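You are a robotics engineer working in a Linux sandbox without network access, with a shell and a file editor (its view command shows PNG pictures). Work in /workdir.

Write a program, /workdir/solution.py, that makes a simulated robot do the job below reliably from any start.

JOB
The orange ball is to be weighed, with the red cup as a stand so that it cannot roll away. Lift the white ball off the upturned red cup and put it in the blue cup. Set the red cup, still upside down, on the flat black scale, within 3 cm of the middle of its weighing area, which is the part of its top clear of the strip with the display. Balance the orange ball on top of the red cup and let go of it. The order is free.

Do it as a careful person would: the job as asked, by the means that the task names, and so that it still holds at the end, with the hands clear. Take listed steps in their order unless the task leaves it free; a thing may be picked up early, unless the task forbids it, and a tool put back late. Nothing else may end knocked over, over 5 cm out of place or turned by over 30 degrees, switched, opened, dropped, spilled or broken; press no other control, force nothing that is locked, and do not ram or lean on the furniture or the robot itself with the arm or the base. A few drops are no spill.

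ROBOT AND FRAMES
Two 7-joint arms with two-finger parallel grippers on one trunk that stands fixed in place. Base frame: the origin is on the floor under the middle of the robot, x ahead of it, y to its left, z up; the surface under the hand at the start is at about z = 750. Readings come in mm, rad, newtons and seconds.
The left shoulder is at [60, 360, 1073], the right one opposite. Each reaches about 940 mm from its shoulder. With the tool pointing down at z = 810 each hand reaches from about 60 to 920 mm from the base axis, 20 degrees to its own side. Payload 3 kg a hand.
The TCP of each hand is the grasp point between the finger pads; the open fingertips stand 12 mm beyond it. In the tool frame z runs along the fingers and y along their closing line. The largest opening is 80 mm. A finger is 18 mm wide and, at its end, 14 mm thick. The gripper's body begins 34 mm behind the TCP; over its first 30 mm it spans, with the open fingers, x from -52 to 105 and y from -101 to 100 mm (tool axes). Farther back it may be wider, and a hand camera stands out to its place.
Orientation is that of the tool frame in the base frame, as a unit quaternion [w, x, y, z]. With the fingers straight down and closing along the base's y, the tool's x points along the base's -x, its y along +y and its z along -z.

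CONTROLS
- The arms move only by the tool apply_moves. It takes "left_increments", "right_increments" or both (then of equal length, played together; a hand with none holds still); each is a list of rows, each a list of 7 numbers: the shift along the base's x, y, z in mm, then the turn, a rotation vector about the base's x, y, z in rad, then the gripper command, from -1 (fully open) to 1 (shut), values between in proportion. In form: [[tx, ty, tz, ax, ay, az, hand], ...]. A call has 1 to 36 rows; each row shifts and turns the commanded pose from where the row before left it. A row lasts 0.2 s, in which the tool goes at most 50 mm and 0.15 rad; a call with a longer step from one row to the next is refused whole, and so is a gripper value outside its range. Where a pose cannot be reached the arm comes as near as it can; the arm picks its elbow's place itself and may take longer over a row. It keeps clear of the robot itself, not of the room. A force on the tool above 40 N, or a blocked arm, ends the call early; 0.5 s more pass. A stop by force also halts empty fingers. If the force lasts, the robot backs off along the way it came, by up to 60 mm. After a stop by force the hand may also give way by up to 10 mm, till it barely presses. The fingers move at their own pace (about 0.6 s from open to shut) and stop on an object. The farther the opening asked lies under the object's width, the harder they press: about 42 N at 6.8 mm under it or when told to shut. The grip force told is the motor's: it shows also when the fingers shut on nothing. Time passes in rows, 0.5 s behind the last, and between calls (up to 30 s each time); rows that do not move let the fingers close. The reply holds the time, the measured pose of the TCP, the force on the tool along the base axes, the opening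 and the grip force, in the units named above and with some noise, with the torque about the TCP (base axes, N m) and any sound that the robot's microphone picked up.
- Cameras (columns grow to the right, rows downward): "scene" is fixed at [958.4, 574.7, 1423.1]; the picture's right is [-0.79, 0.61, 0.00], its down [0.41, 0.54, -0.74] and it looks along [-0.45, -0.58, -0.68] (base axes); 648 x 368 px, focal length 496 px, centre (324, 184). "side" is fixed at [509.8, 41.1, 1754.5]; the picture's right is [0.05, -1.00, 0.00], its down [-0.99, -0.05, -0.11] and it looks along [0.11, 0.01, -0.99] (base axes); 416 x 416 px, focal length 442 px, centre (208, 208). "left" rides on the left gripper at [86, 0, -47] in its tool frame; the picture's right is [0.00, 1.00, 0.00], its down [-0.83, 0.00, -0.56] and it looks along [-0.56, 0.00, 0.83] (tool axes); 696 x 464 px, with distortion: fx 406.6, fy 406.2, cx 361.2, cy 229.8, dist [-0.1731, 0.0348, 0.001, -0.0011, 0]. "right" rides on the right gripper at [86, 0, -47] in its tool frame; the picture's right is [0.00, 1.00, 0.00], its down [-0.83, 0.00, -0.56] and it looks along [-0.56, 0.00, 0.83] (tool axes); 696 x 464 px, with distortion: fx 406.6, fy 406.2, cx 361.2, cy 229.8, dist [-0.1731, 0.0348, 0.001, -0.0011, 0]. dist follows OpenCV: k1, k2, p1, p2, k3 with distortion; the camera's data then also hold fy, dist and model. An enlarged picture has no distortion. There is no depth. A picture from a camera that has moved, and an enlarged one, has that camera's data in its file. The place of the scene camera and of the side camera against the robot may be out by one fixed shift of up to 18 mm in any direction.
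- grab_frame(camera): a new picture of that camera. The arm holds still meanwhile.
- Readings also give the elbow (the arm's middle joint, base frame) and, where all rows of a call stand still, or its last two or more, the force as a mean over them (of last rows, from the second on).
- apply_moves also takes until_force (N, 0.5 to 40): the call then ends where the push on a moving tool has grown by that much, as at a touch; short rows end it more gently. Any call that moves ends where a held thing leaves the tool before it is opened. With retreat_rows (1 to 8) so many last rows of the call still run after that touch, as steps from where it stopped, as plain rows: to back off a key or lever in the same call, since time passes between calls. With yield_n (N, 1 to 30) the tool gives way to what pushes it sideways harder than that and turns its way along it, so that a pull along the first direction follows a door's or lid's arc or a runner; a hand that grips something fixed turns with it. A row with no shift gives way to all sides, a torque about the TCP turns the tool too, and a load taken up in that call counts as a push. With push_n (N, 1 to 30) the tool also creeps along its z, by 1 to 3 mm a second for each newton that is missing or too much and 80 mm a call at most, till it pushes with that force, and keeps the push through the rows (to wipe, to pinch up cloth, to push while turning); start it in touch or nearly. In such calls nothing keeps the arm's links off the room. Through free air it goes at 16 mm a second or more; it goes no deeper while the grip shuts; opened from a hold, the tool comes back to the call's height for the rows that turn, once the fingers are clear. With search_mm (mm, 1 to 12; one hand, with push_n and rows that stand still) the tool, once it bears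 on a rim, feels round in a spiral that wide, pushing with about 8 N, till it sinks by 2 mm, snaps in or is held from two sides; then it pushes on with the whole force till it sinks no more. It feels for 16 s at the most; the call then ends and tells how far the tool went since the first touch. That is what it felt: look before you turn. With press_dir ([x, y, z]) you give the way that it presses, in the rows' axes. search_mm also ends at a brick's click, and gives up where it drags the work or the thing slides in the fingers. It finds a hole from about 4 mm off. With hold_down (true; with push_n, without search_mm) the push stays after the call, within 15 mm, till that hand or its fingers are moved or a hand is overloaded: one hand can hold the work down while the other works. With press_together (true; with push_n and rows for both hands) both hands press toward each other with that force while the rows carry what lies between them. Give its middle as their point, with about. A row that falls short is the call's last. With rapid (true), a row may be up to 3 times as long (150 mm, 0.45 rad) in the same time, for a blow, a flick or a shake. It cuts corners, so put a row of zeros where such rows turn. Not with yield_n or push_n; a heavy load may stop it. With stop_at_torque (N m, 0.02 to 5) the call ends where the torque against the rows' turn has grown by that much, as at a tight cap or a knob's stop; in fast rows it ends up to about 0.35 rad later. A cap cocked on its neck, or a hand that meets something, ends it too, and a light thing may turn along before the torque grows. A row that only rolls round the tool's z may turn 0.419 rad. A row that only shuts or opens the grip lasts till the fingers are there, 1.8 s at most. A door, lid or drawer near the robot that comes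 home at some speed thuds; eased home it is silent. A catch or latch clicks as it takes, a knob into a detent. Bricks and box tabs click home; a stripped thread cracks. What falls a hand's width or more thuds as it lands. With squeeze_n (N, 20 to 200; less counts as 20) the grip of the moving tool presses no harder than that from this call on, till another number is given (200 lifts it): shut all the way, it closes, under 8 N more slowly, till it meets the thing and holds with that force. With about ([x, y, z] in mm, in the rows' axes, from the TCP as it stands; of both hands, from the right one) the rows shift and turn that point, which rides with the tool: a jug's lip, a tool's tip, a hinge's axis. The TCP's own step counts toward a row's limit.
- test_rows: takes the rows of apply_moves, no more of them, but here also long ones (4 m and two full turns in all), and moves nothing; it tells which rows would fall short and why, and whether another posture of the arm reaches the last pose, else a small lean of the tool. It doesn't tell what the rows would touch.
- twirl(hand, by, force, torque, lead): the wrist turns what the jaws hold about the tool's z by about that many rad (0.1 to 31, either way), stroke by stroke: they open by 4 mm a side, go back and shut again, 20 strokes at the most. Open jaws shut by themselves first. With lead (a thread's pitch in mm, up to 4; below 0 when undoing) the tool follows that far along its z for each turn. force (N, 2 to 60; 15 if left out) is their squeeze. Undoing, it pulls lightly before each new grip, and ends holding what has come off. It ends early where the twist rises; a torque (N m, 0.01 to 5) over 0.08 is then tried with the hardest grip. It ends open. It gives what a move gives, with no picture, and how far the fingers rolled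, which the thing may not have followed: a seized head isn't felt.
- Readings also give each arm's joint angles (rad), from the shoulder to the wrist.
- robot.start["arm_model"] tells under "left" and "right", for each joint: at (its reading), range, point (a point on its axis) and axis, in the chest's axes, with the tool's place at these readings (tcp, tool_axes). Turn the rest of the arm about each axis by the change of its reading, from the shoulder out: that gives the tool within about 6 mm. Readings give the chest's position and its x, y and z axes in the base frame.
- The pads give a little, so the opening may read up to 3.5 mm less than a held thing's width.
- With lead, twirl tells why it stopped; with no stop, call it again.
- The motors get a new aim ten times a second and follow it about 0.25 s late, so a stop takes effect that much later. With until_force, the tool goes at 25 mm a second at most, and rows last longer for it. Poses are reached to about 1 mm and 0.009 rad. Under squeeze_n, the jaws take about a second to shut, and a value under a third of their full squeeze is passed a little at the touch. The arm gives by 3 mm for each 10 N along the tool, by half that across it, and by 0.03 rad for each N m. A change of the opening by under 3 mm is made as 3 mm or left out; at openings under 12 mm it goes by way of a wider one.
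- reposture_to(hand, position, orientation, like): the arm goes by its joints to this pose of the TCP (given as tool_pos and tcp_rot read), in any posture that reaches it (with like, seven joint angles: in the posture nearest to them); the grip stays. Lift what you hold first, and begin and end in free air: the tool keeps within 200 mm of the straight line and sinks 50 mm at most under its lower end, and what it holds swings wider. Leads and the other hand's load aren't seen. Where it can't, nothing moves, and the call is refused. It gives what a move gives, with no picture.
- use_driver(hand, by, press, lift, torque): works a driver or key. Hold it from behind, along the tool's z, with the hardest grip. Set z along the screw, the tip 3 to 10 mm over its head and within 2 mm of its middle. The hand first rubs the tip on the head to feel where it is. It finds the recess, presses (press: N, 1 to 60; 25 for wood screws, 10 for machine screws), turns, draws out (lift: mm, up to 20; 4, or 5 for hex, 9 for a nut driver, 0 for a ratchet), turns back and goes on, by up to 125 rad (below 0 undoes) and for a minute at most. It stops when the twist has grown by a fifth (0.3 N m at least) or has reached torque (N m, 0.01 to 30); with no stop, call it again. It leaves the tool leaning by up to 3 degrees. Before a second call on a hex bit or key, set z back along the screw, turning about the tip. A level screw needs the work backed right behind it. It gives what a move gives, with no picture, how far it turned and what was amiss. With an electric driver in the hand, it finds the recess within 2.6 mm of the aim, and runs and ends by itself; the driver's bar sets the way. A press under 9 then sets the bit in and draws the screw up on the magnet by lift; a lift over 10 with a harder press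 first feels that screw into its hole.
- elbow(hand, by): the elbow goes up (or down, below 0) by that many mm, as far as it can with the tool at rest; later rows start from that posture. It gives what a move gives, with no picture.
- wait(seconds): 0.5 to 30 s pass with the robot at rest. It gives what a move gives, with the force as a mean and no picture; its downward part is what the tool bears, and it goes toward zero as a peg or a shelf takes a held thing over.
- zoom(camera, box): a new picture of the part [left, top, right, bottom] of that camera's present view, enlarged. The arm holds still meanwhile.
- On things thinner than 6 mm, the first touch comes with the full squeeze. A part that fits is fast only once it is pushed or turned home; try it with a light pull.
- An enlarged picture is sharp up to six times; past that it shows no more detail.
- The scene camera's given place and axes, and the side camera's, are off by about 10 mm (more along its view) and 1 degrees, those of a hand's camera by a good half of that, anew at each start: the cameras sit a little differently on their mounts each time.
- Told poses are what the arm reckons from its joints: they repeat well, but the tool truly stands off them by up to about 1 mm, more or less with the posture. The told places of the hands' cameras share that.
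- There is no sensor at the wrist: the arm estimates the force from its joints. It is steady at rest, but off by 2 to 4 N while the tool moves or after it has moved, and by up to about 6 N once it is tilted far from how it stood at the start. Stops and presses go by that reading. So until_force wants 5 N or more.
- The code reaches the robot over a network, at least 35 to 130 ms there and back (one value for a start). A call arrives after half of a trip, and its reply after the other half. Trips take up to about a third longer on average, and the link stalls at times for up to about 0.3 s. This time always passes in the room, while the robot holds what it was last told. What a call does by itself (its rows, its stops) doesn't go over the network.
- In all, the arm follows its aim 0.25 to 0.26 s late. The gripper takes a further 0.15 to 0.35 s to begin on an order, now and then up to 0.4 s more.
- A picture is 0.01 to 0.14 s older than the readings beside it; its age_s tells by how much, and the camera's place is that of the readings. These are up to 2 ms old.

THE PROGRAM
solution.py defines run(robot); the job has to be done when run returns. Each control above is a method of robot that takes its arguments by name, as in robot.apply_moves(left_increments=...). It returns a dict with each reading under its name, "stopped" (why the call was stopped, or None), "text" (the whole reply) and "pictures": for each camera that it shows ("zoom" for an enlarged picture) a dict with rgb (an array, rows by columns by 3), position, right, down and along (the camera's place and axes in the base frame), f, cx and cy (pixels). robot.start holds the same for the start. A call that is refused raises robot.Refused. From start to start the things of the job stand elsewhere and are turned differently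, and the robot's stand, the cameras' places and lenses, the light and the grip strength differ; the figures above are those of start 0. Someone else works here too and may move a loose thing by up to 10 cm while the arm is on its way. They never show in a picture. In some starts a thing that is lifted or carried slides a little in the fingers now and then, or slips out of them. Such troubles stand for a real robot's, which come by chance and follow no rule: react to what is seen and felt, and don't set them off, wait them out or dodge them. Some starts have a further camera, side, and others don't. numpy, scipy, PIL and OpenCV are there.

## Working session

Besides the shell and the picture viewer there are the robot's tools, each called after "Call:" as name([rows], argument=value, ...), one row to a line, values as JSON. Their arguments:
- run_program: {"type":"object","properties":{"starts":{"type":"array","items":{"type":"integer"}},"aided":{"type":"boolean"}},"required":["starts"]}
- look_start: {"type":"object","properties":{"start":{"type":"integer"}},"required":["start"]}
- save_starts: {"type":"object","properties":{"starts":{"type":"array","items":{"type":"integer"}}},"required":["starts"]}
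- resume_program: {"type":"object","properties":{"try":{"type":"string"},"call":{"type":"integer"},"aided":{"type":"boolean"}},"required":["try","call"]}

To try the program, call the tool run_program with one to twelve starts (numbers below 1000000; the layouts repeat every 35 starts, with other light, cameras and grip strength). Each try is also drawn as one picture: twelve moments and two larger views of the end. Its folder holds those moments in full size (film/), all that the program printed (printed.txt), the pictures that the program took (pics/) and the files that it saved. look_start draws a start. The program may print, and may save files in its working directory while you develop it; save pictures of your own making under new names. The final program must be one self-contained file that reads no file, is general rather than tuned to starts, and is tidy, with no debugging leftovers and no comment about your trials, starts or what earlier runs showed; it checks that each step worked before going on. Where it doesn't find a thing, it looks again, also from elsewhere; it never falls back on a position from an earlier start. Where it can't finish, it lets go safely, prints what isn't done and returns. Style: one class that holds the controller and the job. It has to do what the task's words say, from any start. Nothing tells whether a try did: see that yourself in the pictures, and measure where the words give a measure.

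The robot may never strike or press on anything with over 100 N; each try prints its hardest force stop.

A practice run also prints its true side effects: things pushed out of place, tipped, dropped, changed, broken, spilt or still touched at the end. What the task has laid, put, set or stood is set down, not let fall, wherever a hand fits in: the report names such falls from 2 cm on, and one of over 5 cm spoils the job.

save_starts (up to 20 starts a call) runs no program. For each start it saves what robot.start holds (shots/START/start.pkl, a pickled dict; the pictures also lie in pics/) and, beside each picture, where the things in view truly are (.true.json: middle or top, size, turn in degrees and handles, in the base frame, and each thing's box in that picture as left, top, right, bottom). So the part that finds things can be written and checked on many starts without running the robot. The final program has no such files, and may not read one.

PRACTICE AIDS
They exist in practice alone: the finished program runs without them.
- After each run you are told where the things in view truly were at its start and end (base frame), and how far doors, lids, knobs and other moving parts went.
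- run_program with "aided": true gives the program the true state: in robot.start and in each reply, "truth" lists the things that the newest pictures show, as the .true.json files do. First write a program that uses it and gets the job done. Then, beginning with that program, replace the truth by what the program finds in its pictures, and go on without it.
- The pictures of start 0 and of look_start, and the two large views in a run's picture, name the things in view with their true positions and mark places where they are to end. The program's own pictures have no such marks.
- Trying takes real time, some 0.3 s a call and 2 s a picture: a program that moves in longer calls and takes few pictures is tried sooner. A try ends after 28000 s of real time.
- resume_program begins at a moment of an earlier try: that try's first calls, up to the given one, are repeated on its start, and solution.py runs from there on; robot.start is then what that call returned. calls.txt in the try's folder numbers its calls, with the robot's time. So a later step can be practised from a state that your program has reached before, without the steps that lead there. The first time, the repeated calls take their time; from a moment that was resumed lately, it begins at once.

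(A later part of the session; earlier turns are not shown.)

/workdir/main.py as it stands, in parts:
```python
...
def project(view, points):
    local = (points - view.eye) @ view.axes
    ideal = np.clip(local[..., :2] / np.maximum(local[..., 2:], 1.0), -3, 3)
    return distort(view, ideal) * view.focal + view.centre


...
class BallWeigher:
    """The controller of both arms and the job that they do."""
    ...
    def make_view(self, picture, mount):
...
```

```bash
cd /workdir && sed -n 420,900p main.py
```

```text
        pixels = project(view, cells + [middle[0], middle[1], height])
        flat = np.where(in_picture(view, pixels), sample(image, pixels), np.nan).astype(np.float32)
        best = (None, 0.0, 0.0)
        for yaw in np.radians(np.arange(-90, 90, 3)):
            spots = cells @ turn(yaw * UP).T
            turned = cv2.remap(flat, ((spots[..., 1::-1] + span) / cell).astype(np.float32), None,
                               cv2.INTER_LINEAR, borderValue=np.nan)
            total = np.zeros_like(turned)
            for axis, side in product((0, 1), (-1, 1)):
                inner, outer = np.roll(turned, side, axis), np.roll(turned, -side, axis)
                rating = np.nan_to_num(np.clip(rate(inner, turned, outer), 0, 1))
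                length = int((half[1 - axis] - 15) / cell) * 2 + 1
                rating = cv2.blur(rating, (length, 1) if axis == 0 else (1, length))
                total += np.roll(rating, -side * round(half[axis] / cell), axis) / 4
            total[np.abs(cells).max(axis=-1) > region[1]] = 0
            peak = np.unravel_index(total.argmax(), total.shape)
            if total[peak] > best[2]:
                best = (spots[peak] + [middle[0], middle[1], height], yaw, total[peak])
        return best

    def find_scale(self, view):
        """The scale is a dark rectangle of known size with a light display at one end."""
        if view.eye[2] < TABLE + 220:
            return
        region = (point_at_height(view, view.centre, SCALE_TOP), 260)
        middle, yaw, share = self.find_rectangle(
            view, np.log(view.image.mean(axis=2) + 0.05), SCALE_HALF, SCALE_TOP - 3,
            lambda inner, on, outer: (outer - inner) / 0.35, region)
        view.debug_scale = (middle, yaw, share)
        if share < 0.7:
            return
        lights = []
        for end in (yaw, yaw + np.pi):
            patch = grid(np.arange(-9, 10, 3) - DISPLAY_FROM_MIDDLE, np.arange(-24, 25, 4), [3]).reshape(-1, 3)
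            frame = patch + [30, 0, 0]
            on, beside = (sample(view.grey, project(view, middle + p @ turn(end * UP).T)) for p in (patch, frame))
            lights.append(np.median(on) - np.median(beside))
        view.debug_scale += (lights,)
        if max(lights) > 0.15:
            yaw += np.pi * np.argmax(lights)
            self.fixtures[SCALE] = block(rectangle(middle, SCALE_HALF, yaw), SCALE_TOP)
            pan = middle + turn(yaw * UP) @ [PAN_FROM_MIDDLE, 0, 3]
            view.found[SCALE] = self.places[SCALE] = pan

    def find_tray(self, view):
        """The tray is the rectangle of light ridges round the balls."""
        balls = self.blobs(view, GREEN_BALL, 600)
        if not balls or view.eye[2] < TABLE + 160:
            return
        middle, yaw, share = self.find_rectangle(
            view, np.log(view.grey + 0.05), TRAY_HALF, TRAY_TOP - 1,
            lambda inner, on, outer: (on - np.minimum(inner, outer)) / 0.15 - np.maximum(np.maximum(inner, outer) - on, 0) / 0.3,
            (point_at_height(view, balls[0], TABLE + 24), 75))
        view.debug_tray = (middle, yaw, share)
        if share > 0.6:
            self.fixtures[TRAY] = block(rectangle(middle, TRAY_HALF, yaw), TRAY_TOP, hollow=True)

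    def find_toolbox(self, view):
        """Its footprint is where both the foot and the top of a column look yellow."""
        yellow = self.colour_mask(view, TOOLBOX).astype(np.float32)
        columns = grid(np.arange(400, 1150, 4), np.arange(-600, 600, 4), (TABLE + 8, TOOLBOX_TOP - 4))
        pixels = project(view, columns)
        inside = (in_picture(view, pixels) & (sample(yellow, pixels) > 0.5)).all(axis=-1)
        inside = cv2.morphologyEx(inside.astype(np.uint8), cv2.MORPH_OPEN, np.ones((3, 3), np.uint8)) > 0
        if inside.any():
            self.toolbox_cells = np.concatenate([self.toolbox_cells, columns[inside][:, 0, :2]])
            self.fixtures[TOOLBOX] = block(self.toolbox_cells, TOOLBOX_TOP + TOOLBOX_HANDLE)

    def note_bare_spots(self, view):
        """Mark the spots in the reach of both hands that show nothing but plain table top."""
        steps = np.arange(-50, 51, 5)
        pixels = project(view, SPARE_SPOTS[:, None, None] + grid(steps, steps, [0])[:, :, 0])
        shades = np.log(sample(view.grey, pixels) + 0.05)
        roughness = np.maximum(*(np.abs(np.diff(shades, axis=k)).max(axis=(1, 2)) for k in (1, 2)))
        seen = in_picture(view, pixels).all(axis=(1, 2))
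        self.bare |= seen & (roughness < 0.15) & (shades.min(axis=(1, 2)) > -0.7)

    def still_there(self, view, name):
        """A check from so near that the fingers hide part of the thing."""
        place = self.places[name]
        if name in BALLS:
            seen, share = self.fit_ball(view, place, 0, lambda seen: (seen - place) / 3)
            return share > 0.2 and apart(seen, place) < 5
        wall = circle(17.0, 15.0)
        pixels = project(view, place + wall[unit(wall[:, :2]) @ unit((view.eye - place)[:2]) > 0.6])
        return sample(self.colour_mask(view, name).astype(np.float32), pixels).mean() > 0.8

    def measure_grip(self, view):
        """See where the held ball sits in the fingers, as it may have slid."""
        position, rotation = self.pose(self.held.hand)
        guess = position + rotation @ self.held.offset
        place, share = self.fit_ball(view, guess, 9, lambda place: (place - guess) @ rotation / [3, 1.5, 4])
        offset = (place - position) @ rotation
        if share > 0.25 and abs(offset[1]) < 4 and np.linalg.norm(offset) < 16:
            self.held.offset = offset

    # ---------------------------------------------------------------- moving

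    def pose(self, hand):
        w, x, y, z = self.readings[f"{hand}_tcp_rot"]
        return np.array(self.readings[f"{hand}_tool_pos"]), Rotation.from_quat([x, y, z, w]).as_matrix()

    def play(self, hand, rows, **options):
        """Run rows with the grip as it is set. Returns whether all of them ran."""
        rows = [[*map(float, row), 1 - self.opening[hand] / 40] for row in rows]
        for first in range(0, len(rows), 36):
            self.readings = self.robot.apply_moves(**{f"{hand}_increments": rows[first:first + 36]}, **options)
            if self.readings["stopped"]:
                return False
        return True

    def move(self, hand, position, rotation=None, step=45.0, **options):
        """Go in a straight line with a soft start and end, by at most step in a row."""
        start, turned = self.pose(hand)
        spin = np.zeros(3) if rotation is None else Rotation.from_matrix(rotation @ turned.T).as_rotvec()
        shift = position - start
        count = int(np.ceil(1.5 * max(np.linalg.norm(shift) / step, np.linalg.norm(spin) / 0.14, 1)))
        time = np.linspace(0, 1, count + 1)
        shares = np.diff(time * time * (3 - 2 * time))
        return self.play(hand, np.outer(shares, np.append(shift, spin)), **options)

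    def set_grip(self, hand, opening):
        if opening != self.opening[hand]:
            self.opening[hand] = opening
            self.play(hand, np.zeros((1, 6)), squeeze_n=SQUEEZE_N)

    def holding(self):
        """Whether the thing that was picked up is still between the fingers."""
        if self.held and self.readings[f"{self.held.hand}_grip_width"] < 22:
            print(f"The {self.held.name} has left the fingers.")
            self.places[self.held.name] = np.append(self.pose(self.held.hand)[0][:2], TABLE + BALL_R)
            self.held = None
        return self.held is not None

    def obstacles(self, *left_out):
        solids = dict(self.fixtures)
        for name, place in self.places.items():
            if name in BALLS:
                solids[name] = block(place + circle(BALL_R, count=12), place[2] + BALL_R)
            elif name in CUPS:
                solids[name] = block(place + circle(CUP_RIM_R, count=12), place[2] + CUP_HEIGHT)
        carried = self.held.name if self.held else None
        return [solid for name, solid in solids.items() if name not in (carried, *left_out)]

    def travel(self, hand, position, rotation):
        """Go to a pose in free air, rising on the way as far as the things below need it."""
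        start, turned = self.pose(hand)
        spin = Rotation.from_matrix(rotation @ turned.T).as_rotvec()
        body = hand_points(self.readings[f"{hand}_grip_width"])
        loaded = self.held is not None and self.held.hand == hand
        if loaded:
            is_ball = self.held.name in BALLS
            foot = circle(BALL_R, -BALL_R, 12) if is_ball else circle(CUP_RIM_R, 0, 12)
            body = np.concatenate([body, self.held.offset + foot @ (turned if is_ball else self.held.rotation)])
        shares = np.linspace(0, 1, int(apart(start, position) / 15 + 6 * np.linalg.norm(spin)) + 2)
        swept = np.array([body @ (turn(share * spin) @ turned).T for share in shares])
        solids = self.obstacles()
        for height in np.arange(TABLE + (50 if loaded else 110), TABLE + 300, 8):
            first, last = (np.append(end[:2], max(end[2], height)) for end in (start, position))
            points = swept + (first + shares[:, None] * (last - first))[:, None]
            if all(gap_to(solid, points[points[..., 2] < solid.top + 15]).min(initial=99) > 12 for solid in solids):
                break
        step = 25.0 if loaded else 45.0
        for target, attitude in ((first, turned), (last, rotation), (position, rotation), (position, rotation)):
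            now, current = self.pose(hand)
            if np.linalg.norm(target - now) > 2 or np.abs(attitude - current).max() > 0.03:
                if not self.move(hand, target, attitude, step):
                    return False
        return np.linalg.norm(self.pose(hand)[0] - position) < 5

    def go_home(self, hand):
        self.travel(hand, HOME * [1, SIDE[hand], 1], FINGERS_DOWN)

    def make_room_for(self, hand):
        other = HANDS[1 - HANDS.index(hand)]
        if SIDE[other] * self.pose(other)[0][1] < HOME[1] - 50:
            self.go_home(other)

    # ---------------------------------------------------------------- finding

    def look_at(self, hand, place, distance=260.0, rotation=FINGERS_DOWN, aside=(0, 0, 0)):
        """Take a picture with a place near the middle of it."""
        position = place - rotation @ (CAMERA_AT + distance * CAMERA_ALONG + aside)
        position[2] = max(position[2], TABLE + 130)
        outward = unit(np.append((position - shoulder(hand))[:2], 0))
        for pull in np.arange(0, 400, 5) * (1 if apart(position, shoulder(hand)) > 500 else -1):
            if in_reach(hand, position - pull * outward, rotation):
                self.make_room_for(hand)
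                self.travel(hand, position - pull * outward, rotation)
                break
        return self.look(hand)

    def look_out(self, hand, lookout):
        self.make_room_for(hand)
        self.travel(hand, np.multiply(lookout, [1, SIDE[hand], 1]), FINGERS_DOWN)
        return self.look(hand)

    def inspect(self, name, hand=None):
        """Look at a thing where it was last seen. Returns the view if it shows the thing."""
        if name not in self.places:
            return None
        hand = hand or min(HANDS, key=lambda hand: apart(shoulder(hand), self.places[name]))
        for distance in (380.0, 440.0) if name == SCALE else (260.0, 380.0):
            view = self.look_at(hand, self.places[name], distance)
            if name in view.found:
                return view
        return None

    def find(self, name):
        """A fresh view of a thing; where it is not at its last place, the table is searched."""
        view = self.inspect(name)
        for lookout, hand in product(LOOKOUTS, HANDS):
            if view is None and name in self.look_out(hand, lookout).found:
                view = self.inspect(name)
        if view is None:
            raise RuntimeError(f"the {name} is not to be seen")
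        return view

    def calibrate(self, hand):
        """Find how the hand's camera sits on its mount, from views of one ball all round."""
        for lookout in LOOKOUTS:
            found = self.look_out(hand, lookout).found
            balls = [name for name in BALLS if name in found]
            if not balls:
                continue
            name = min(balls, key=lambda name: apart(shoulder(hand), found[name]))
            sightings = []
            for spin, distance, aside in CALIBRATION_VIEWS:
                view = self.look_at(hand, self.places[name], distance, turn(spin) @ FINGERS_DOWN, aside)
                if name in view.found:
                    sightings.append((view, (view.found[name] - view.eye) @ view.axes))
            if len(sightings) >= len(CALIBRATION_VIEWS) - 1 and self.solve_mount(hand, sightings):
                return
        raise RuntimeError(f"the {hand} camera could not be calibrated")

    def solve_mount(self, hand, sightings):
        """Fit the mount so that all sightings, given in the camera's axes, meet in one point."""
        def residuals(values):
            mount, ball, size_error = values[:6], values[6:9], values[9]
            terms = [mount[:3] / 10, mount[3:] / 0.02, [size_error / 0.02]]
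            for view, seen in sightings:
                self.correct_view(view, mount)
                distance = np.linalg.norm(seen)
                miss = (ball - view.eye) @ view.axes - seen * (1 + size_error * distance / 200)
                along = miss @ unit(seen)
                terms += [(miss - along * unit(seen)) / 0.5, [along * 2e4 / distance ** 2]]
            return np.concatenate(terms)

        view, seen = sightings[0]
        start = np.concatenate([np.zeros(6), view.eye + view.axes @ seen, [0]])
        fit = least_squares(residuals, start, x_scale=np.array([1, 1, 1, 0.005, 0.005, 0.005, 1, 1, 1, 0.005]))
        self.debug_fit = fit
        if np.abs(fit.fun[7:]).max() > 3:
            return False
        self.mount[hand] = fit.x[:6]
        return True

    def survey(self):
        """Calibrate both cameras, then map the table anew with them."""
        for hand in HANDS:
            self.calibrate(hand)
        self.places, self.fixtures, self.toolbox_cells = {}, {}, np.zeros((0, 2))
        for lookout, hand in product(LOOKOUTS, HANDS[::-1]):
            self.look_out(hand, lookout)
            if {WHITE, ORANGE, RED, BLUE, SCALE} <= set(self.places) and self.bare.any():
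                break

    # ---------------------------------------------------------------- planning

    def best_pose(self, hand, poses, opening, *left_out):
        """Of the poses in reach, the one that is most upright and keeps the hand clear of things."""
        solids = self.obstacles(*left_out)
        body = hand_points(opening)
        best, least = None, np.inf
        for position, rotation in poses:
            if not (in_reach(hand, position, rotation) and in_reach(hand, position - HOVER * rotation[:, 2], rotation)):
                continue
            points = position + body @ rotation.T
            gaps = np.array([gap_to(solid, points).min() for solid in solids] + [points[:, 2].min() - TABLE])
            lean, yaw = np.arccos(min(-rotation[2, 2], 1)), np.arctan2(-rotation[0, 1], rotation[1, 1])
            cost = 3 * abs(yaw) + 20 * lean + np.sum(np.maximum(16 - gaps, 0) ** 2) / 6
            if gaps.min() > -2 and cost < least:
                best, least = (position, rotation), cost
                self.debug_plan = (np.degrees(yaw), np.degrees(lean), np.sort(gaps)[:3])
        return best

    @staticmethod
    def attitudes(hand, place):
        """Turns of the tool about the upright, each also with the fingers leaning away from the shoulder."""
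        hinge = unit(np.cross(place - shoulder(hand), UP))
        return [turn(lean * hinge) @ turn(yaw * UP) @ FINGERS_DOWN for lean, yaw in product(LEANS, YAWS)]

    def grasp_pose(self, hand, name):
        place = self.places[name]
        rotations = self.attitudes(hand, place)
        if name in BALLS:
            return self.best_pose(hand, [(place - BALL_DEPTH * r[:, 2], r) for r in rotations], BALL_OPENING, name)
        poses = [(place + CUP_GRIP_HEIGHT * UP, r) for r in rotations if abs(r[2, 1]) < 0.05]
        return self.best_pose(hand, poses, CUP_OPENING, name)

    def release_pose(self, hand, grip, target, spot):
        """The pose in which a gripped thing is let go on a target, or on the table if that is None."""
        if grip.name not in BALLS:
            rotations = [turn(yaw * UP) @ grip.rotation for yaw in YAWS]
            return self.best_pose(hand, [(spot - r @ grip.offset, r) for r in rotations], CUP_OPENING)
        poses = []
        for rotation in self.attitudes(hand, spot):
            position = spot + {RED: BALL_ON_CUP, BLUE: 0, None: BALL_R}[target] * UP - rotation @ grip.offset
            if target == BLUE:
                position[2] = spot[2] + CUP_HEIGHT + 2.5 - (finger_points(34) @ rotation[2]).min()
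            poses.append((position, rotation))
        return self.best_pose(hand, poses, BALL_OPENING, target)

    def spare_spot(self, start, goal):
        """A bare spot on the table that makes a short way from start to goal, over as little as can be."""
        solids = self.obstacles()
        shares = np.linspace(0.1, 0.9, 30)[:, None]
        best, least = None, np.inf
        for spot in SPARE_SPOTS[self.bare]:
            way = np.concatenate([spot + shares * (end - spot) for end in (start, goal)]) * [1, 1, 0] + (SCALE_TOP + 5) * UP
            cost = apart(start, spot) + apart(spot, goal) + sum(300 for s in solids if gap_to(s, way).min() < 4.9)
            if cost < least and all(gap_to(solid, spot).min() > 80 for solid in solids):
                best, least = spot, cost
        return best

    def choose_hand(self, name, target):
        """The hand that can take a thing, if possible one that also reaches its target."""
        def merit(hand):
            pose = self.grasp_pose(hand, name)
            if pose is None:
                return 0
            grip = self.grip_at(hand, name, pose)
            delivers = target and self.release_pose(hand, grip, target, self.places[target]) is not None
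            return 1 + bool(delivers) + 100 / max(apart(shoulder(hand), self.places[n]) for n in (name, target or name))

        hand = max(HANDS, key=merit)
        if not merit(hand):
            raise RuntimeError(f"neither hand can get at the {name}")
        return hand

    def grip_at(self, hand, name, pose):
        position, rotation = pose
        return SimpleNamespace(hand=hand, name=name, rotation=rotation,
                               offset=(self.places[name] - position) @ rotation)

    # ---------------------------------------------------------------- handling

    def back_off(self, hand, distance=HOVER):
        position, rotation = self.pose(hand)
        return self.move(hand, position - distance * rotation[:, 2], step=15.0)

    def lower(self, hand, position, rotation):
        """Go the last stretch gently. Returns by how much a touch stopped the tool short."""
        self.move(hand, position, rotation, step=6.0, until_force=TOUCH_N)
        return np.linalg.norm(self.pose(hand)[0] - position)

    def hover_over(self, hand, name, plan, height):
        """Wait over a thing till a picture from there agrees with the planned pose; returns that pose."""
        pose = plan()
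        for _ in range(4):
            if pose is None or not self.travel(hand, pose[0] - height * pose[1][:, 2], pose[1]):
                return None
            before = self.places[name]
            view = self.look(hand)
            if name not in view.found or apart(view.found[name], before) > 12:
                if self.inspect(name, hand) is None:
                    return None
                pose = plan()
                continue
            if self.held and self.holding():
                self.measure_grip(view)
            aimed, pose = pose, plan()
            if pose is not None and np.abs(pose[1] - aimed[1]).max() < 0.3:
                return pose
        return None

    def pick(self, hand, name):
        """Take a thing and lift it. Returns whether it is held."""
        self.make_room_for(hand)
        self.set_grip(hand, BALL_OPENING if name in BALLS else CUP_OPENING)
        pose = self.hover_over(hand, name, lambda: self.grasp_pose(hand, name), HOVER)
        if pose is None:
            return False
        self.move(hand, pose[0] - (HOVER - 10) * pose[1][:, 2], pose[1], step=15.0)
        if self.lower(hand, *pose) < 4 and self.still_there(self.snap(hand), name):
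            self.held = self.grip_at(hand, name, self.pose(hand))
            self.held.offset[1] = 0
            self.set_grip(hand, 0.0)
            self.set_down.discard(name)
        if self.holding():
            self.move(hand, self.pose(hand)[0] + 30 * UP, step=10.0)
        else:
            self.set_grip(hand, BALL_OPENING if name in BALLS else CUP_OPENING)
            self.back_off(hand)
        return self.holding()

    def put(self, target, spot=None):
        """Set the held thing down on a target, or at a spot of the table. Returns whether it did."""
        grip, hand = self.held, self.held.hand

        def plan():
            if not self.holding():
                return None
            return self.release_pose(hand, grip, target, self.places[target] if target else spot)

        if target in CUPS:
            pose = self.hover_over(hand, target, plan, HOVER - 10)
        else:
            pose = plan()
            if pose is not None and not self.travel(hand, pose[0] + 25 * UP, pose[1]):
                return False
        if pose is None or not self.holding():
            return False
        position, rotation = pose
        if grip.name in BALLS:
            self.move(hand, position + 25 * UP, rotation, step=10.0)
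            landed = self.lower(hand, position, rotation) < 6
        else:
            landed = 3 < self.lower(hand, position - 10 * UP, rotation) < 28
        if landed and target in CUPS:
            landed = self.still_there(self.snap(hand), target)
        if not self.holding():
            return False
        if landed:
            position, rotation = self.pose(hand)
            self.places[grip.name] = position + rotation @ grip.offset
            self.held = None
            self.set_down.add(grip.name)
            self.set_grip(hand, 48.0 if grip.name in BALLS else 58.0)
        self.back_off(hand)
        return landed

    def put_aside(self, goal):
        """Set the held thing down on bare table on the way to a goal."""
        for _ in range(3):
            if not self.holding():
                return
            spot = self.spare_spot(self.pose(self.held.hand)[0], goal)
            if spot is None:
                break
            if not self.put(None, spot):
                self.bare &= apart(SPARE_SPOTS, spot) > 30
        if self.holding():
            raise RuntimeError(f"there is no room to set the {self.held.name} down")

    def transfer(self, name, target):
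        """Bring a thing to its target, or as far as bare table that the other hand reaches."""
        if target:
            self.find(target)
        self.find(name)
        hand = self.choose_hand(name, target)
        if not self.pick(hand, name):
            return
        for _ in range(2):
            if target and self.holding() and self.put(target):
                return
        self.put_aside(self.places[target or name])

    # ---------------------------------------------------------------- the job

    def on_red_cup(self, name):
        return (name in self.places and apart(self.places[name], self.places[RED]) < 11
                and abs(self.places[name][2] - self.places[RED][2] - BALL_ON_CUP) < 12)

    def holds(self, name):
        """Look whether the step for a thing is done."""
        if name == WHITE:
            found = self.find(BLUE).found
            return (WHITE in found and apart(found[WHITE], found[BLUE]) < 10
                    and found[WHITE][2] < found[BLUE][2] + CUP_HEIGHT)
        if name == RED:
            if RED not in self.find(SCALE).found:
                self.find(RED)
            return RED in self.set_down and apart(self.places[RED], self.places[SCALE]) < 22
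        return ORANGE in self.find(RED).found and ORANGE in self.set_down and self.on_red_cup(ORANGE)

    def work(self):
        """Do the steps in turn, and look all of them over once more at the end."""
        for _ in range(MAX_TRANSFERS):
            name = next((name for name in TARGETS if name not in self.done), None)
            if name is None:
```

```bash
cd /workdir && sed -n '900,$p' main.py; echo ------; cat dbg.py; echo -----; cat t_start.py; echo ----; cat truth.py; echo; cat mlog.py
```

```text
            if name is None:
                self.done = {name for name in TARGETS if self.holds(name)}
                if len(self.done) == len(TARGETS):
                    return
                continue
            if name == RED and self.on_red_cup(ORANGE):
                self.done.discard(ORANGE)
                self.transfer(ORANGE, None)
                continue
            self.transfer(name, TARGETS[name])
            if self.holds(name):
                self.done.add(name)

    def let_go(self):
        """Leave a held thing on whatever lies below, gently."""
        if self.holding():
            hand = self.held.hand
            position, rotation = self.pose(hand)
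            self.lower(hand, np.append(position[:2], TABLE + FINGERTIP + 3), rotation)
            self.held = None
            self.set_grip(hand, CUP_OPENING)
            self.back_off(hand)

    def run(self):
        try:
            self.survey()
            self.work()
        except (RuntimeError, self.robot.Refused) as trouble:
            print(f"Stopping: {trouble}.")
            self.let_go()
        for hand in HANDS:
            self.go_home(hand)
        for name, wording in WORDING.items():
            print("Done:" if name in self.done else "NOT done:", wording)


def run(robot):
    BallWeigher(robot).run()
------

# ======================= development wrapper =======================
import pickle as _pk, time as _tm
_F=lambda a,n=1:'['+','.join(f'{x:.{n}f}' for x in np.ravel(a))+']'
class Dbg(BallWeigher):
    log=[]
    def __init__(s,r):
        super().__init__(r); s.truth=None; s.npic=0
    def say(s,*a): print(f"{s.readings['time_s']:6.1f}",*a)
    def snap(s,hand):
        r=s.robot.grab_frame(camera=hand); s.truth=r.get('truth'); s.npic+=1
        pic=r['pictures'][hand]
        s.log.append(dict(tag=f"{s.readings['time_s']:.0f}s",hand=hand,pic=pic,mount=s.mount[hand].copy(),pose=s.pose(hand),truth=s.truth,places=dict(s.places),held=None if not s.held else dict(vars(s.held)),w=s.readings[hand+'_grip_width']))
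        return s.make_view(pic,s.mount[hand])
    def err(s,n,p):
        if not s.truth: return _F(p,0)
        c=[np.array(t['centre'])-(22*UP if n in CUPS else 0) for t in s.truth if t['name']==('table tennis ball' if n in BALLS else 'small plastic cup')] if n!=SCALE else [np.array(t['top']) for t in s.truth if t['name']=='bench scale pan']
        if not c: return _F(p,0)+'?'
        e=min((p-x for x in c),key=np.linalg.norm); return 'e'+_F(e,1 if np.abs(e).max()<5 else 0)+('!!' if np.linalg.norm(e)>15 else '')
    def look(s,hand):
        v=super().look(hand)
        s.say(f'look#{len(s.log)-1}',hand[0],_F(s.pose(hand)[0],0),' '.join(n[0]+n.split()[-1][0]+s.err(n,p) for n,p in v.found.items()))
        return v
    def play(s,hand,rows,**o):
        r=super().play(hand,rows,**o)
        ex=[l[:110] for l in s.readings['text'].split('\n') if not l.startswith(('left_','right_','time_s','chest','left joints','right joints'))]
        if ex: s.say('  EXTRA',hand,ex,_F(s.pose(hand)[0]),s.readings[hand+'_contact_force'],s.readings[hand+'_grip_width'])
        elif np.linalg.norm(s.readings[hand+'_contact_force'])>6.5: s.say('  FORCE',hand,_F(s.pose(hand)[0]),s.readings[hand+'_contact_force'])
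        return r
    def solve_mount(s,hand,si):
        r=super().solve_mount(hand,si); f=s.debug_fit; s.say('CAL',hand,r,len(si),_F(f.x[:3]),_F(f.x[3:6],3),_F(f.x[6:9]),f'{f.x[9]:.3f} max {np.abs(f.fun[7:]).max():.2f}'); return r
    def travel(s,hand,p,R):
        r=super().travel(hand,p,R)
        if not r: s.say('  TRAVEL FAILED',hand,_F(p),_F(s.pose(hand)[0]))
        return r
    def lower(s,hand,p,R):
        r=super().lower(hand,p,R); s.say('lower',hand,_F(p),f'short {r:.1f}',s.readings[hand+'_contact_force'],'plan',_F(s.debug_plan[:2],0),_F(s.debug_plan[2],0)); return r
    def still_there(s,v,n):
        r=super().still_there(v,n); s.say(f'still#{len(s.log)-1}',n,r,[(t['centre'],t['tilt']) for t in (s.truth or []) if t['name'] in('table tennis ball','small plastic cup') and apart(t['centre'],s.places[n])<30]); return r
    def measure_grip(s,v):
        a=s.held.offset.copy(); super().measure_grip(v); p,R=s.pose(s.held.hand); s.say('grip',_F(a),'->',_F(s.held.offset),s.err(s.held.name,p+R@s.held.offset))
    def pick(s,hand,n):
        s.say('PICK',hand,n,_F(s.places[n])); r=super().pick(hand,n); s.say('picked',r,s.readings[hand+'_grip_width'],s.readings[hand+'_grasp_force']); return r
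    def put(s,t,spot=None):
        s.say('PUT',s.held.name,t,spot); r=super().put(t,spot); s.say('put',r); return r
    def holds(s,n):
        r=super().holds(n); s.say('HOLDS',n,r); return r
def run(robot):
    j=Dbg(robot); t=_tm.process_time()
    try: j.run()
    finally:
        print('cpu',round(_tm.process_time()-t),'pics',j.npic)
        for e in j.log: e['pic']=dict(e['pic'],rgb=cv2.imencode('.png',e['pic']['rgb'])[1])
        _pk.dump(j.log,open('log.pkl','wb'))
-----
import sys,time,pickle,numpy as np
from types import SimpleNamespace as NS
import main
from truth import truth
np.set_printoptions(precision=0,suppress=True,linewidth=200)
N={'white':main.WHITE,'red':main.RED,'orange':main.ORANGE,'blue':main.BLUE,'green':main.GREEN_CUP,'green_ball':main.GREEN_BALL}
I=lambda a:','.join(str(int(round(x))) for x in a)
for s in range(int(sys.argv[1]),int(sys.argv[2])):
    d=pickle.load(open(f'shots/{s}/start.pkl','rb')); T=truth(s)
    for h in('left','right'):
        j=main.BallWeigher(NS(start=d)); t=time.time()
        v=j.make_view(d['pictures'][h],np.zeros(6)); j.note_things(v); o=f'{s}{h[0]} {time.time()-t:.1f}s'
        for k,n in N.items():
            vis=main.in_picture(v,main.project(v,T[k]+[0,0,20*(k in('red','blue','green'))]),25)
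            if n in v.found:
                e=v.found[n]-T[k]; o+=f' {k[0]+k[-1]}'+('+' if np.linalg.norm(e)<16 else f'[{I(e)}]')
            elif vis: o+=f' MISS-{k}'
        sc=v.debug_scale; o+=f" | sc {I(sc[0]-T['scale']) if sc[0] is not None else ''} {np.degrees(sc[1]):.0f} {sc[2]:.2f} {np.round(sc[3],2).tolist() if len(sc)>3 else ''}"[:48]
        if hasattr(v,'debug_tray'): sc=v.debug_tray; o+=f" | tr {I(sc[0]-T['tray'])} {np.degrees(sc[1]):.0f} {sc[2]:.2f}"
        if main.TOOLBOX in j.fixtures: b=j.fixtures[main.TOOLBOX]; o+=f" | box {I((b.middle-T['off'])[:2])} {I(b.half)} {np.degrees(b.yaw):.0f}"
        print(o)
----
import json,glob,pickle,numpy as np
def truth(s):
    th={}
    for f in sorted(glob.glob(f'shots/{s}/pics/*.true.json')):
        for t in json.load(open(f))['things']:
            th[(t['name'],tuple(t.get('centre',t.get('top'))))]=t
    red=np.array([p for (n,p) in th if n=='upturned red cup'][0]); o=red-[687,320,796]
    T=dict(white=red+[0,0,20],red=red-[0,0,44],orange=o+[665,55,774],green_ball=o+[648,-30,774],green=o+[780,-40,750],scale=o+[660,-210,768],tray=o+[660,10,778],off=o)
    T['blue']=[np.array(p)*[1,1,0]+[0,0,750] for (n,p),t in th.items() if n=='small plastic cup' and t['tilt']==0 and np.hypot(*(np.array(p)-T['green'])[:2])>5][0]
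    return T

import pickle,sys,numpy as np,cv2
L=pickle.load(open(sys.argv[1],'rb')); tags=sys.argv[2].split(','); cols=int(sys.argv[3]); sc=float(sys.argv[4]) if len(sys.argv)>4 else 1
ims=[]
for k,e in enumerate(L):
    if e['tag'] in tags or str(k) in tags:
        im=e['pic']['rgb'][:,:,::-1].copy(); cv2.putText(im,f"{k} {e['tag']}",(5,25),0,0.8,(0,255,255),2); ims.append(cv2.resize(im,None,fx=sc,fy=sc,interpolation=cv2.INTER_AREA))
h,w=ims[0].shape[:2];rows=(len(ims)+cols-1)//cols
M=np.zeros((rows*h,cols*w,3),np.uint8)
for k,i in enumerate(ims): M[k//cols*h:k//cols*h+i.shape[0],k%cols*w:k%cols*w+i.shape[1]]=i
cv2.imwrite('my/log.png',M)
```

```bash
cd /workdir && ls runs runs/005_start0 && cat runs/005_start0/printed.txt | cut -c1-220
```

```text
runs:
003_start7
004_start0
005_start0

runs/005_start0:
calls.txt
film
film.png
log.pkl
pics
printed.txt
solution.py
   4.3 look#0 l [440,180,1080] rce[9,-2,4] bce[8,-5,5] gce[71,-223,-1]!! obe[6,-6,4] gbe[4,-5,5] wbe[4,-4,10]
   7.2 look#1 l [610,316,1028] rce[5,-4,5] bce[6,-6,4] gce[65,-224,1]!! obe[4,-6,3] wbe[4,-4,9]
  10.1 look#2 l [695,251,964] rce[5,-1,7] wbe[5,-2,9]
  13.1 look#3 l [685,270,980] rce[3,-6,5] bce[3,-7,4] wbe[3,-7,7]
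  16.1 look#4 l [695,377,962] rce[0,-6,7] bce[0,-9,6] obe[-1,-9,5] gbe[-18,-92,6]!! wbe[-0,-6,9]
  19.2 look#5 l [622,351,942] rce[4,-2,8] bce[5,-4,6] gce[67,-227,1]!! obe[4,-4,5] gbe[-14,-88,5]!! wbe[3,-2,10]
  21.3 look#6 l [678,317,923] rce[3,-5,8] bce[4,-6,6] wbe[3,-5,8]
  21.3 CAL left True 6 [5.3,-5.9,5.4] [0.005,-0.005,-0.001] [687.3,319.3,816.3] -0.001 max 0.17
  26.8 look#7 r [439,-180,1081] sse[-2.6,-2.0,0.0] bce[0.4,-4.1,-4.2] gce[63,-215,-6]!! obe[4,-2,-6] gbe[0.8,-4.6,-2.5]
  29.6 look#8 r [568,-34,972] sse[3.5,-3.3,0.0] bce[3.3,-2.1,-4.5] gce[7,-3,-4] obe[3.2,-3.2,-3.1] gbe[3.8,-3.7,-2.9]
  32.6 look#9 r [656,-98,911] gce[4.9,1.3,-2.3] obe[3.2,-0.8,-2.5] gbe[4.0,-0.1,-3.1]
  35.3 look#10 r [645,-78,926] bce[4,1,-6] gce[4.7,-1.4,-3.1] obe[2.9,-2.4,-3.6] gbe[3.4,-2.6,-3.1]
  38.4 look#11 r [656,31,910] bce[0.3,-3.7,-3.1] gce[2.1,-4.9,-2.7] obe[0.5,-4.8,-2.3] gbe[1,-6,-2]
  41.0 look#12 r [584,0,890] gce[6,-3,-2] obe[2.4,-3.0,-1.3] gbe[3.9,-3.3,-1.5]
  42.7 look#13 r [640,-33,880] gce[4.5,-2.4,-2.3] obe[2.2,-3.2,-2.4] gbe[2.9,-3.3,-1.9]
  42.7 CAL right True 6 [1.2,-1.4,-2.0] [0.001,0.005,0.007] [648.2,-31.0,773.7] -0.006 max 0.42
  45.8 look#14 r [440,-180,1079] sse[-4.1,-1.0,0.0] bce[0.5,0.5,-3.0] gce[62,-212,-5]!! obe[0.6,0.2,-2.7] gbe[-18,-10,17]!!
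  50.7 look#15 l [440,180,1080] rce[-0.4,-2.0,0.9] bce[0.8,-1.6,-0.8] gce[61,-217,-5]!! obe[2.3,-2.5,-4.1] gbe[-0.2,-1.9,-2.8] wbe[1.9,-1.3,-0.7]
  54.0 look#16 l [663,172,918] rce[-0.1,-2.5,2.6] bce[0.9,-0.8,-0.1] gce[1.6,-3.8,-2.7] obe[0.2,-1.1,-1.4] wbe[1.0,-1.6,1.3]
  56.0 look#17 l [629,318,986] rce[-0.9,-0.5,1.4] bce[0.7,-1.8,-2.2] obe[-0.6,-1.8,-2.8] wbe[0.2,-0.8,0.2]
  56.0 PICK left white ball [687.2,319.2,816.2]
  61.1 look#18 l [687,319,874] rce[-0.0,-0.9,1.3] bce[0.5,-2.0,-1.2] wbe[0.7,-1.2,-0.0]
  65.3 lower left [687.7,318.8,819.0] short 0.8 [1.6, 1.7, 1.3] plan [-0,0] [9,57,63]
  65.3 still#19 white ball True [([687.0, 320.0, 816.0], 0), ([687.0, 320.0, 774.0], 180)]
  68.9 picked True 32.6 18.3
  68.9 PUT white ball blue cup None
  71.5 look#20 l [722,171,853] bce[0.2,-0.6,0.8]
  71.5 grip [-0.6,0.0,3.0] -> [-0.6,0.0,3.0] e[0.1,-0.3,0.2]
  74.9 lower left [721.6,172.4,810.3] short 1.0 [1.1, 0.6, 1.0] plan [-0,0] [42,48,51]
  74.9 still#21 blue cup True [([723.0, 173.0, 807.0], 1), ([722.0, 173.0, 772.0], 0)]
  77.8 put True
  79.0 look#22 l [662,172,919] rce[-0.1,-1.8,1.9] bce[0.6,-0.6,-0.3] gce[1.1,-3.4,-3.0] obe[-0.1,-1.0,-1.7]
  79.0 HOLDS white ball False
  79.0 look#23 l [662,172,919] rce[-0.2,-2.2,2.1] bce[0.6,-0.7,-0.2] gce[1.1,-3.3,-2.8] obe[-0.0,-1.0,-1.7]
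  80.5 look#24 l [664,173,976] rce[0.0,-1.9,2.4] bce[0.8,-0.7,-0.5] gce[0.6,-2.8,-2.6] obe[0.4,-1.6,-2.8] gbe[-0.7,-0.8,-1.5]
  82.6 look#25 l [596,172,1076] rce[-0.2,-1.2,1.5] gce[0.1,-2.3,-3.2] obe[0.6,-1.5,-4.3] gbe[0.0,-2.0,-4.5]
  85.2 look#26 l [440,181,1080] rce[-1.1,-1.7,1.3] bce[0.8,-1.1,-1.3] gce[61,-217,-5]!! obe[1.7,-2.1,-4.1] gbe[0.5,-2.1,-4.0]
  90.3 look#27 r [440,-180,1080] sse[-4.4,-1.5,0.0] bce[2.1,1.8,-3.8] gce[63,-211,-6]!! obe[1.5,1.0,-3.3] gbe[0.5,-0.5,-2.7]
  95.7 look#28 l [620,260,1040] rce[-0.8,-0.8,1.9] bce[0.5,-1.0,-1.7] gce[58,-216,-3]!! obe[0.2,-2.4,-4.4] gbe[-18,-87,-4]!!
 101.3 look#29 r [620,-260,1039] sse[7,-3,0] gce[59,-212,-3]!! gbe[-17,-86,-2]!!
 108.0 look#30 l [600,30,1000] rce[1.0,-2.1,1.2] bce[1.4,-0.4,0.1] gce[2.5,-2.1,-3.1] obe[1.4,-0.4,-2.1] gbe[0.6,-0.9,-2.1] wbe[3.1,0.5,-2.5]
 110.4 look#31 l [666,174,937] rce[-0.1,-1.6,2.1] bce[0.5,-0.3,-0.2] gce[0.9,-2.8,-2.8] obe[-0.1,-0.5,-1.6] wbe[0.7,-0.3,-1.4]
 110.4 PICK left white ball [722.7,172.7,769.6]
 114.8 look#32 l [723,172,828] bce[0.0,-0.7,0.5]
 117.2 look#33 l [663,172,938] rce[0.1,-1.9,2.0] bce[0.9,-0.5,-0.8] gce[1.1,-3.2,-3.2] obe[0.1,-0.8,-2.0] gbe[-0.6,-0.8,-2.1]
 119.5 look#34 l [596,174,1038] rce[-0.5,-1.4,1.8] bce[0.6,-0.6,-1.0] gce[59,-216,-4]!! obe[0.6,-1.5,-3.7] gbe[-0.6,-1.4,-2.9] wbe[5,-1,-8]
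 123.3 look#35 l [727,172,821] bce[0.2,-0.6,0.7]
 125.8 look#36 l [667,172,931] rce[-0.2,-1.3,2.1] bce[0.6,-0.0,-0.4] gce[0.7,-2.5,-2.6] obe[-0.2,-0.4,-1.6] wbe[0.8,-0.0,-1.5]
 128.9 look#37 l [723,174,827] bce[0.2,-0.4,0.7] wbe[0.7,-0.5,-0.4]
 132.8 look#38 l [723,173,830] bce[0.2,-0.7,0.6]
 135.2 look#39 l [663,173,939] rce[0.1,-2.0,2.4] bce[0.9,-0.6,-0.1] gce[1.3,-3.5,-2.7] obe[0.2,-1.0,-1.6] gbe[-0.8,-0.4,-0.9] wbe[1.4,-0.6,-1.7]
 135.2 picked False 53.5 0.0
 136.9 look#40 l [663,172,920] rce[0.2,-2.0,1.9] bce[0.9,-0.6,-0.1] gce[1.4,-3.4,-2.7] obe[0.2,-1.0,-1.5] wbe[1.1,-0.8,-1.4]
 136.9 HOLDS white ball True
 142.7 look#41 r [557,-213,1036] sse[-2.4,-1.3,0.0] gce[61,-212,-5]!! obe[0.5,0.6,-3.2] gbe[-0.5,-1.1,-1.8]
 148.3 look#42 l [628,318,922] rce[-1.0,-0.9,1.3] bce[0.9,-2.1,-1.7]
 148.3 PICK left red cup [686.0,319.1,753.3]
 151.8 look#43 l [686,319,839] rce[0.1,-0.8,0.2]
 156.1 lower left [687.1,319.2,782.2] short 0.8 [-0.6, -1.0, -0.6] plan [-0,0] [20,33,38]
 156.1 still#44 red cup True [([687.0, 320.0, 774.0], 180)]
 160.3 picked True 37.6 17.0
 160.3 PUT red cup scale None
 160.3 put False
 160.3 PUT red cup scale None
 160.3 put False
 160.3 PUT red cup None [520.  40. 750.]
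 167.1   EXTRA left ['stopped in row 8 (left hand): the force on the tool changed by as much as was asked; the commanded pose now li'] [519.7,39.8,779.6] [0.5, -0.2, 0.9] 37.6
 167.1 lower left [519.3,40.0,770.0] short 9.6 [0.5, -0.2, 0.9] plan [-0,0] [18,60,75]
 170.0 put True
 176.7 look#45 r [549,-212,1036] sse[-1.2,-0.1,0.0] rce[-0.3,-2.7,0.1] gce[61,-212,-4]!! obe[0.6,0.7,-2.7] gbe[0.4,-0.3,-2.5]
 176.7 HOLDS red cup False
 176.7 look#46 r [549,-212,1036] sse[-1.1,-0.1,0.0] rce[-0.4,-2.9,0.1] gce[61,-212,-4]!! obe[1.1,1.4,-3.6] gbe[0.4,-0.2,-2.6]
 183.8 look#47 l [460,37,918] rce[-0.6,-0.7,0.7] obe[1.4,-1.4,-1.0] gbe[-0.4,-1.3,-0.7]
 183.8 PICK right red cup [519.4,39.3,750.7]
 194.7 look#48 r [519,39,836] rce[0.9,-0.9,-0.7]
 199.0 lower right [520.9,39.1,779.3] short 0.6 [0.9, 0.0, 1.9] plan [-0,0] [17,60,74]
 199.0 still#49 red cup True [([520.0, 40.0, 772.0], 180)]
 203.2 picked True 37.8 19.0
 203.2 PUT red cup scale None
 210.5   EXTRA right ['stopped in row 8 (right hand): the force on the tool changed by as much as was asked; the commanded pose now l'] [675.7,-209.5,796.9] [0.3, 0.1, 0.1] 37.8
 210.5 lower right [676.3,-210.2,787.8] short 9.1 [0.3, 0.1, 0.1] plan [0,0] [18,36,63]
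 213.4 put True
 216.5 look#50 r [549,-210,1036] sse[-2.7,-1.6,0.0] rce[-1.0,-1.0,0.2] gce[107,170,-23]!! obe[0.7,0.6,-3.3] gbe[-0.5,-1.4,-1.4]
 216.5 HOLDS red cup True
 218.7 look#51 r [616,-209,937] sse[1.1,-1.3,0.0] rce[-0.9,-0.8,-0.1] gce[1.9,1.0,-3.0] gbe[0.1,-0.7,-2.0]
 225.5 look#52 l [606,56,940] bce[1.6,-0.6,0.0] gce[2.5,-2.6,-2.6] obe[1.1,-0.6,-1.1] gbe[0.3,-1.0,-1.6] wbe[3.3,0.2,-2.1]
 225.5 PICK right orange ball [666.1,54.4,772.9]
 236.5 look#53 r [666,54,831] obe[0.4,-2.0,-0.7]
 240.8 lower right [665.4,53.0,776.3] short 0.8 [1.2, -0.2, 0.3] plan [-60,0] [3,14,25]
 240.8 still#54 orange ball True [([665.0, 55.0, 774.0], 0)]
 244.4 picked True 32.8 17.1
 244.4 PUT orange ball red cup None
 249.4 look#55 r [676,-209,880] rce[0.2,-1.1,-0.3] gce[1.4,0.5,-1.8]
 249.4 grip [0.1,0.0,2.2] -> [0.1,0.0,2.2] e[1.5,-0.1,-0.6]
 253.0 lower right [676.4,-210.1,833.9] short 0.6 [0.5, 0.9, 0.7] plan [-0,0] [54,72,94]
 253.0 still#56 red cup True [([676.0, -209.0, 790.0], 180), ([675.0, -210.0, 832.0], 0)]
 256.1 put True
 257.3 look#57 r [617,-211,936] sse[2.5,-2.8,0.0] rce[-1.7,-1.1,1.5] gce[2.0,0.9,-2.9] obe[-0.1,-1.2,-0.7] gbe[0.3,-0.5,-2.2]
 257.3 HOLDS orange ball True
 263.9 look#58 l [664,172,918] bce[0.9,-0.8,-0.2] gce[1.2,-3.5,-2.7]
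 263.9 HOLDS white ball False
 269.7 look#59 r [553,-213,1037] sse[2.8,-1.0,0.0] rce[-1.5,-1.2,1.6] gce[107,170,-22]!! obe[0.7,-1.1,-1.0] gbe[-0.7,-1.9,-0.6]
 269.7 HOLDS red cup True
 271.9 look#60 r [615,-211,938] sse[2.2,-0.6,0.0] rce[-1.2,-0.8,1.2] gce[2.4,1.2,-2.8] obe[0.2,-0.9,-0.6] gbe[0.4,-0.5,-1.8]
 271.9 HOLDS orange ball True
 278.6 look#61 l [663,171,918] bce[0.9,-0.7,0.0] gce[1.5,-3.6,-2.6]
 279.8 look#62 l [666,174,938] bce[0.9,-0.7,-0.5] gce[1.2,-3.5,-3.0] gbe[-0.8,-0.4,-1.1] wbe[1.1,-0.7,-1.7]
 279.8 PICK left white ball [723.1,172.3,769.3]
 284.4 look#63 l [723,172,828] bce[0.3,-0.7,0.6]
 286.9 look#64 l [664,172,938] bce[1.0,-0.5,0.1] gce[1.2,-2.7,-2.1] gbe[-0.2,-0.6,-1.3]
 288.9 look#65 l [596,173,1039] bce[0.5,-0.7,-1.2] gce[105,166,-23]!! gbe[-0.7,-1.4,-2.9]
 288.9 picked False 53.6 0.1
 291.1 look#66 l [664,172,917] bce[0.7,-0.7,-0.2] gce[1.2,-3.4,-2.9] wbe[1.2,-0.9,-1.6]
 291.1 HOLDS white ball True
 291.1 look#67 l [664,172,917] bce[1.0,-0.7,-0.4] gce[1.1,-3.4,-2.7] wbe[0.8,-0.8,-1.0]
 291.1 HOLDS white ball True
 297.1 look#68 r [553,-210,1036] sse[2.7,-1.5,0.0] rce[-1.2,-1.1,1.2] gce[107,170,-22]!! obe[-1.0,-1.1,0.9] gbe[-0.1,-1.1,-1.6]
 297.1 HOLDS red cup True
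 299.1 look#69 r [615,-211,938] sse[-2.0,-1.8,0.0] rce[-1.2,-0.9,1.3] gce[2.6,1.1,-2.9] obe[0.4,-1.2,-0.6] gbe[0.5,-0.7,-1.9]
 299.1 HOLDS orange ball True
Done: the white ball in the blue cup
Done: the red cup upside down in the middle of the scale
Done: the orange ball on top of the red cup
cpu 34 pics 70
```

View /workdir/start0/pics/000_scene.png

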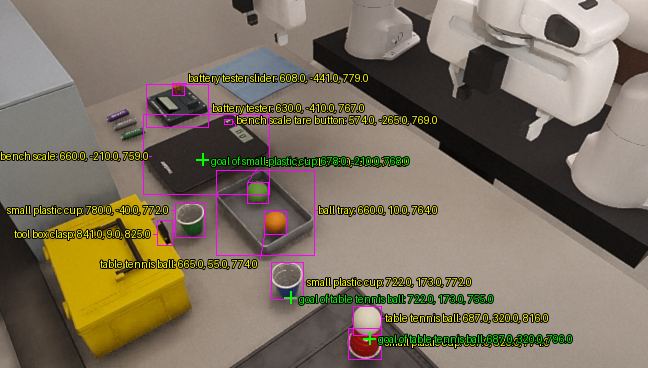

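```bash
cd /workdir && cat > lg.py <<'EOF'
import pickle,numpy as np,cv2,glob
from types import SimpleNamespace as NS
import main
def load(run):
    f=glob.glob(f'runs/{run:03d}_*/log.pkl')[0] if isinstance(run,int) else run
    L=pickle.load(open(f,'rb'))
    for e in L:
        if e['pic']['rgb'].ndim<3: e['pic']['rgb']=cv2.imdecode(e['pic']['rgb'],1)
    return L
def job():
    return main.BallWeigher(NS(start={}))
def view(e): return job().make_view(e['pic'],e['mount'])
def crop(e,p,half=45,size=200,v=None):
    v=v or view(e); px=main.project(v,np.array(p,float)); z=v.focal[0]/((np.array(p)-v.eye)@v.axes[:,2]); h=half*z
    M=np.array([[2*h/size,0,px[0]-h],[0,2*h/size,px[1]-h]])
    return cv2.warpAffine(e['pic']['rgb'],M,(size,size),flags=cv2.INTER_CUBIC|cv2.WARP_INVERSE_MAP)
def sheet(ims,cols,fn,labels=None):
    h,w=ims[0].shape[:2];rows=(len(ims)+cols-1)//cols
    M=np.zeros((rows*h,cols*w,3),np.uint8)
    for k,i in enumerate(ims):
        i=i[:,:,::-1].copy()
        if labels: cv2.putText(i,str(labels[k]),(3,14),0,0.5,(0,255,255),1)
        M[k//cols*h:k//cols*h+i.shape[0],k%cols*w:k%cols*w+i.shape[1]]=i
    cv2.imwrite(fn,M)
EOF
python3 -c "
from lg import *
L=load(5); I=[15,16,17,18,20,21,22,24,25,26,28,30,31,32,34,37,52,58,62,63,65]
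sheet([crop(L[i],[722,173,780]) for i in I],7,'my/a.png',I)"
```

```text
(no output)
```

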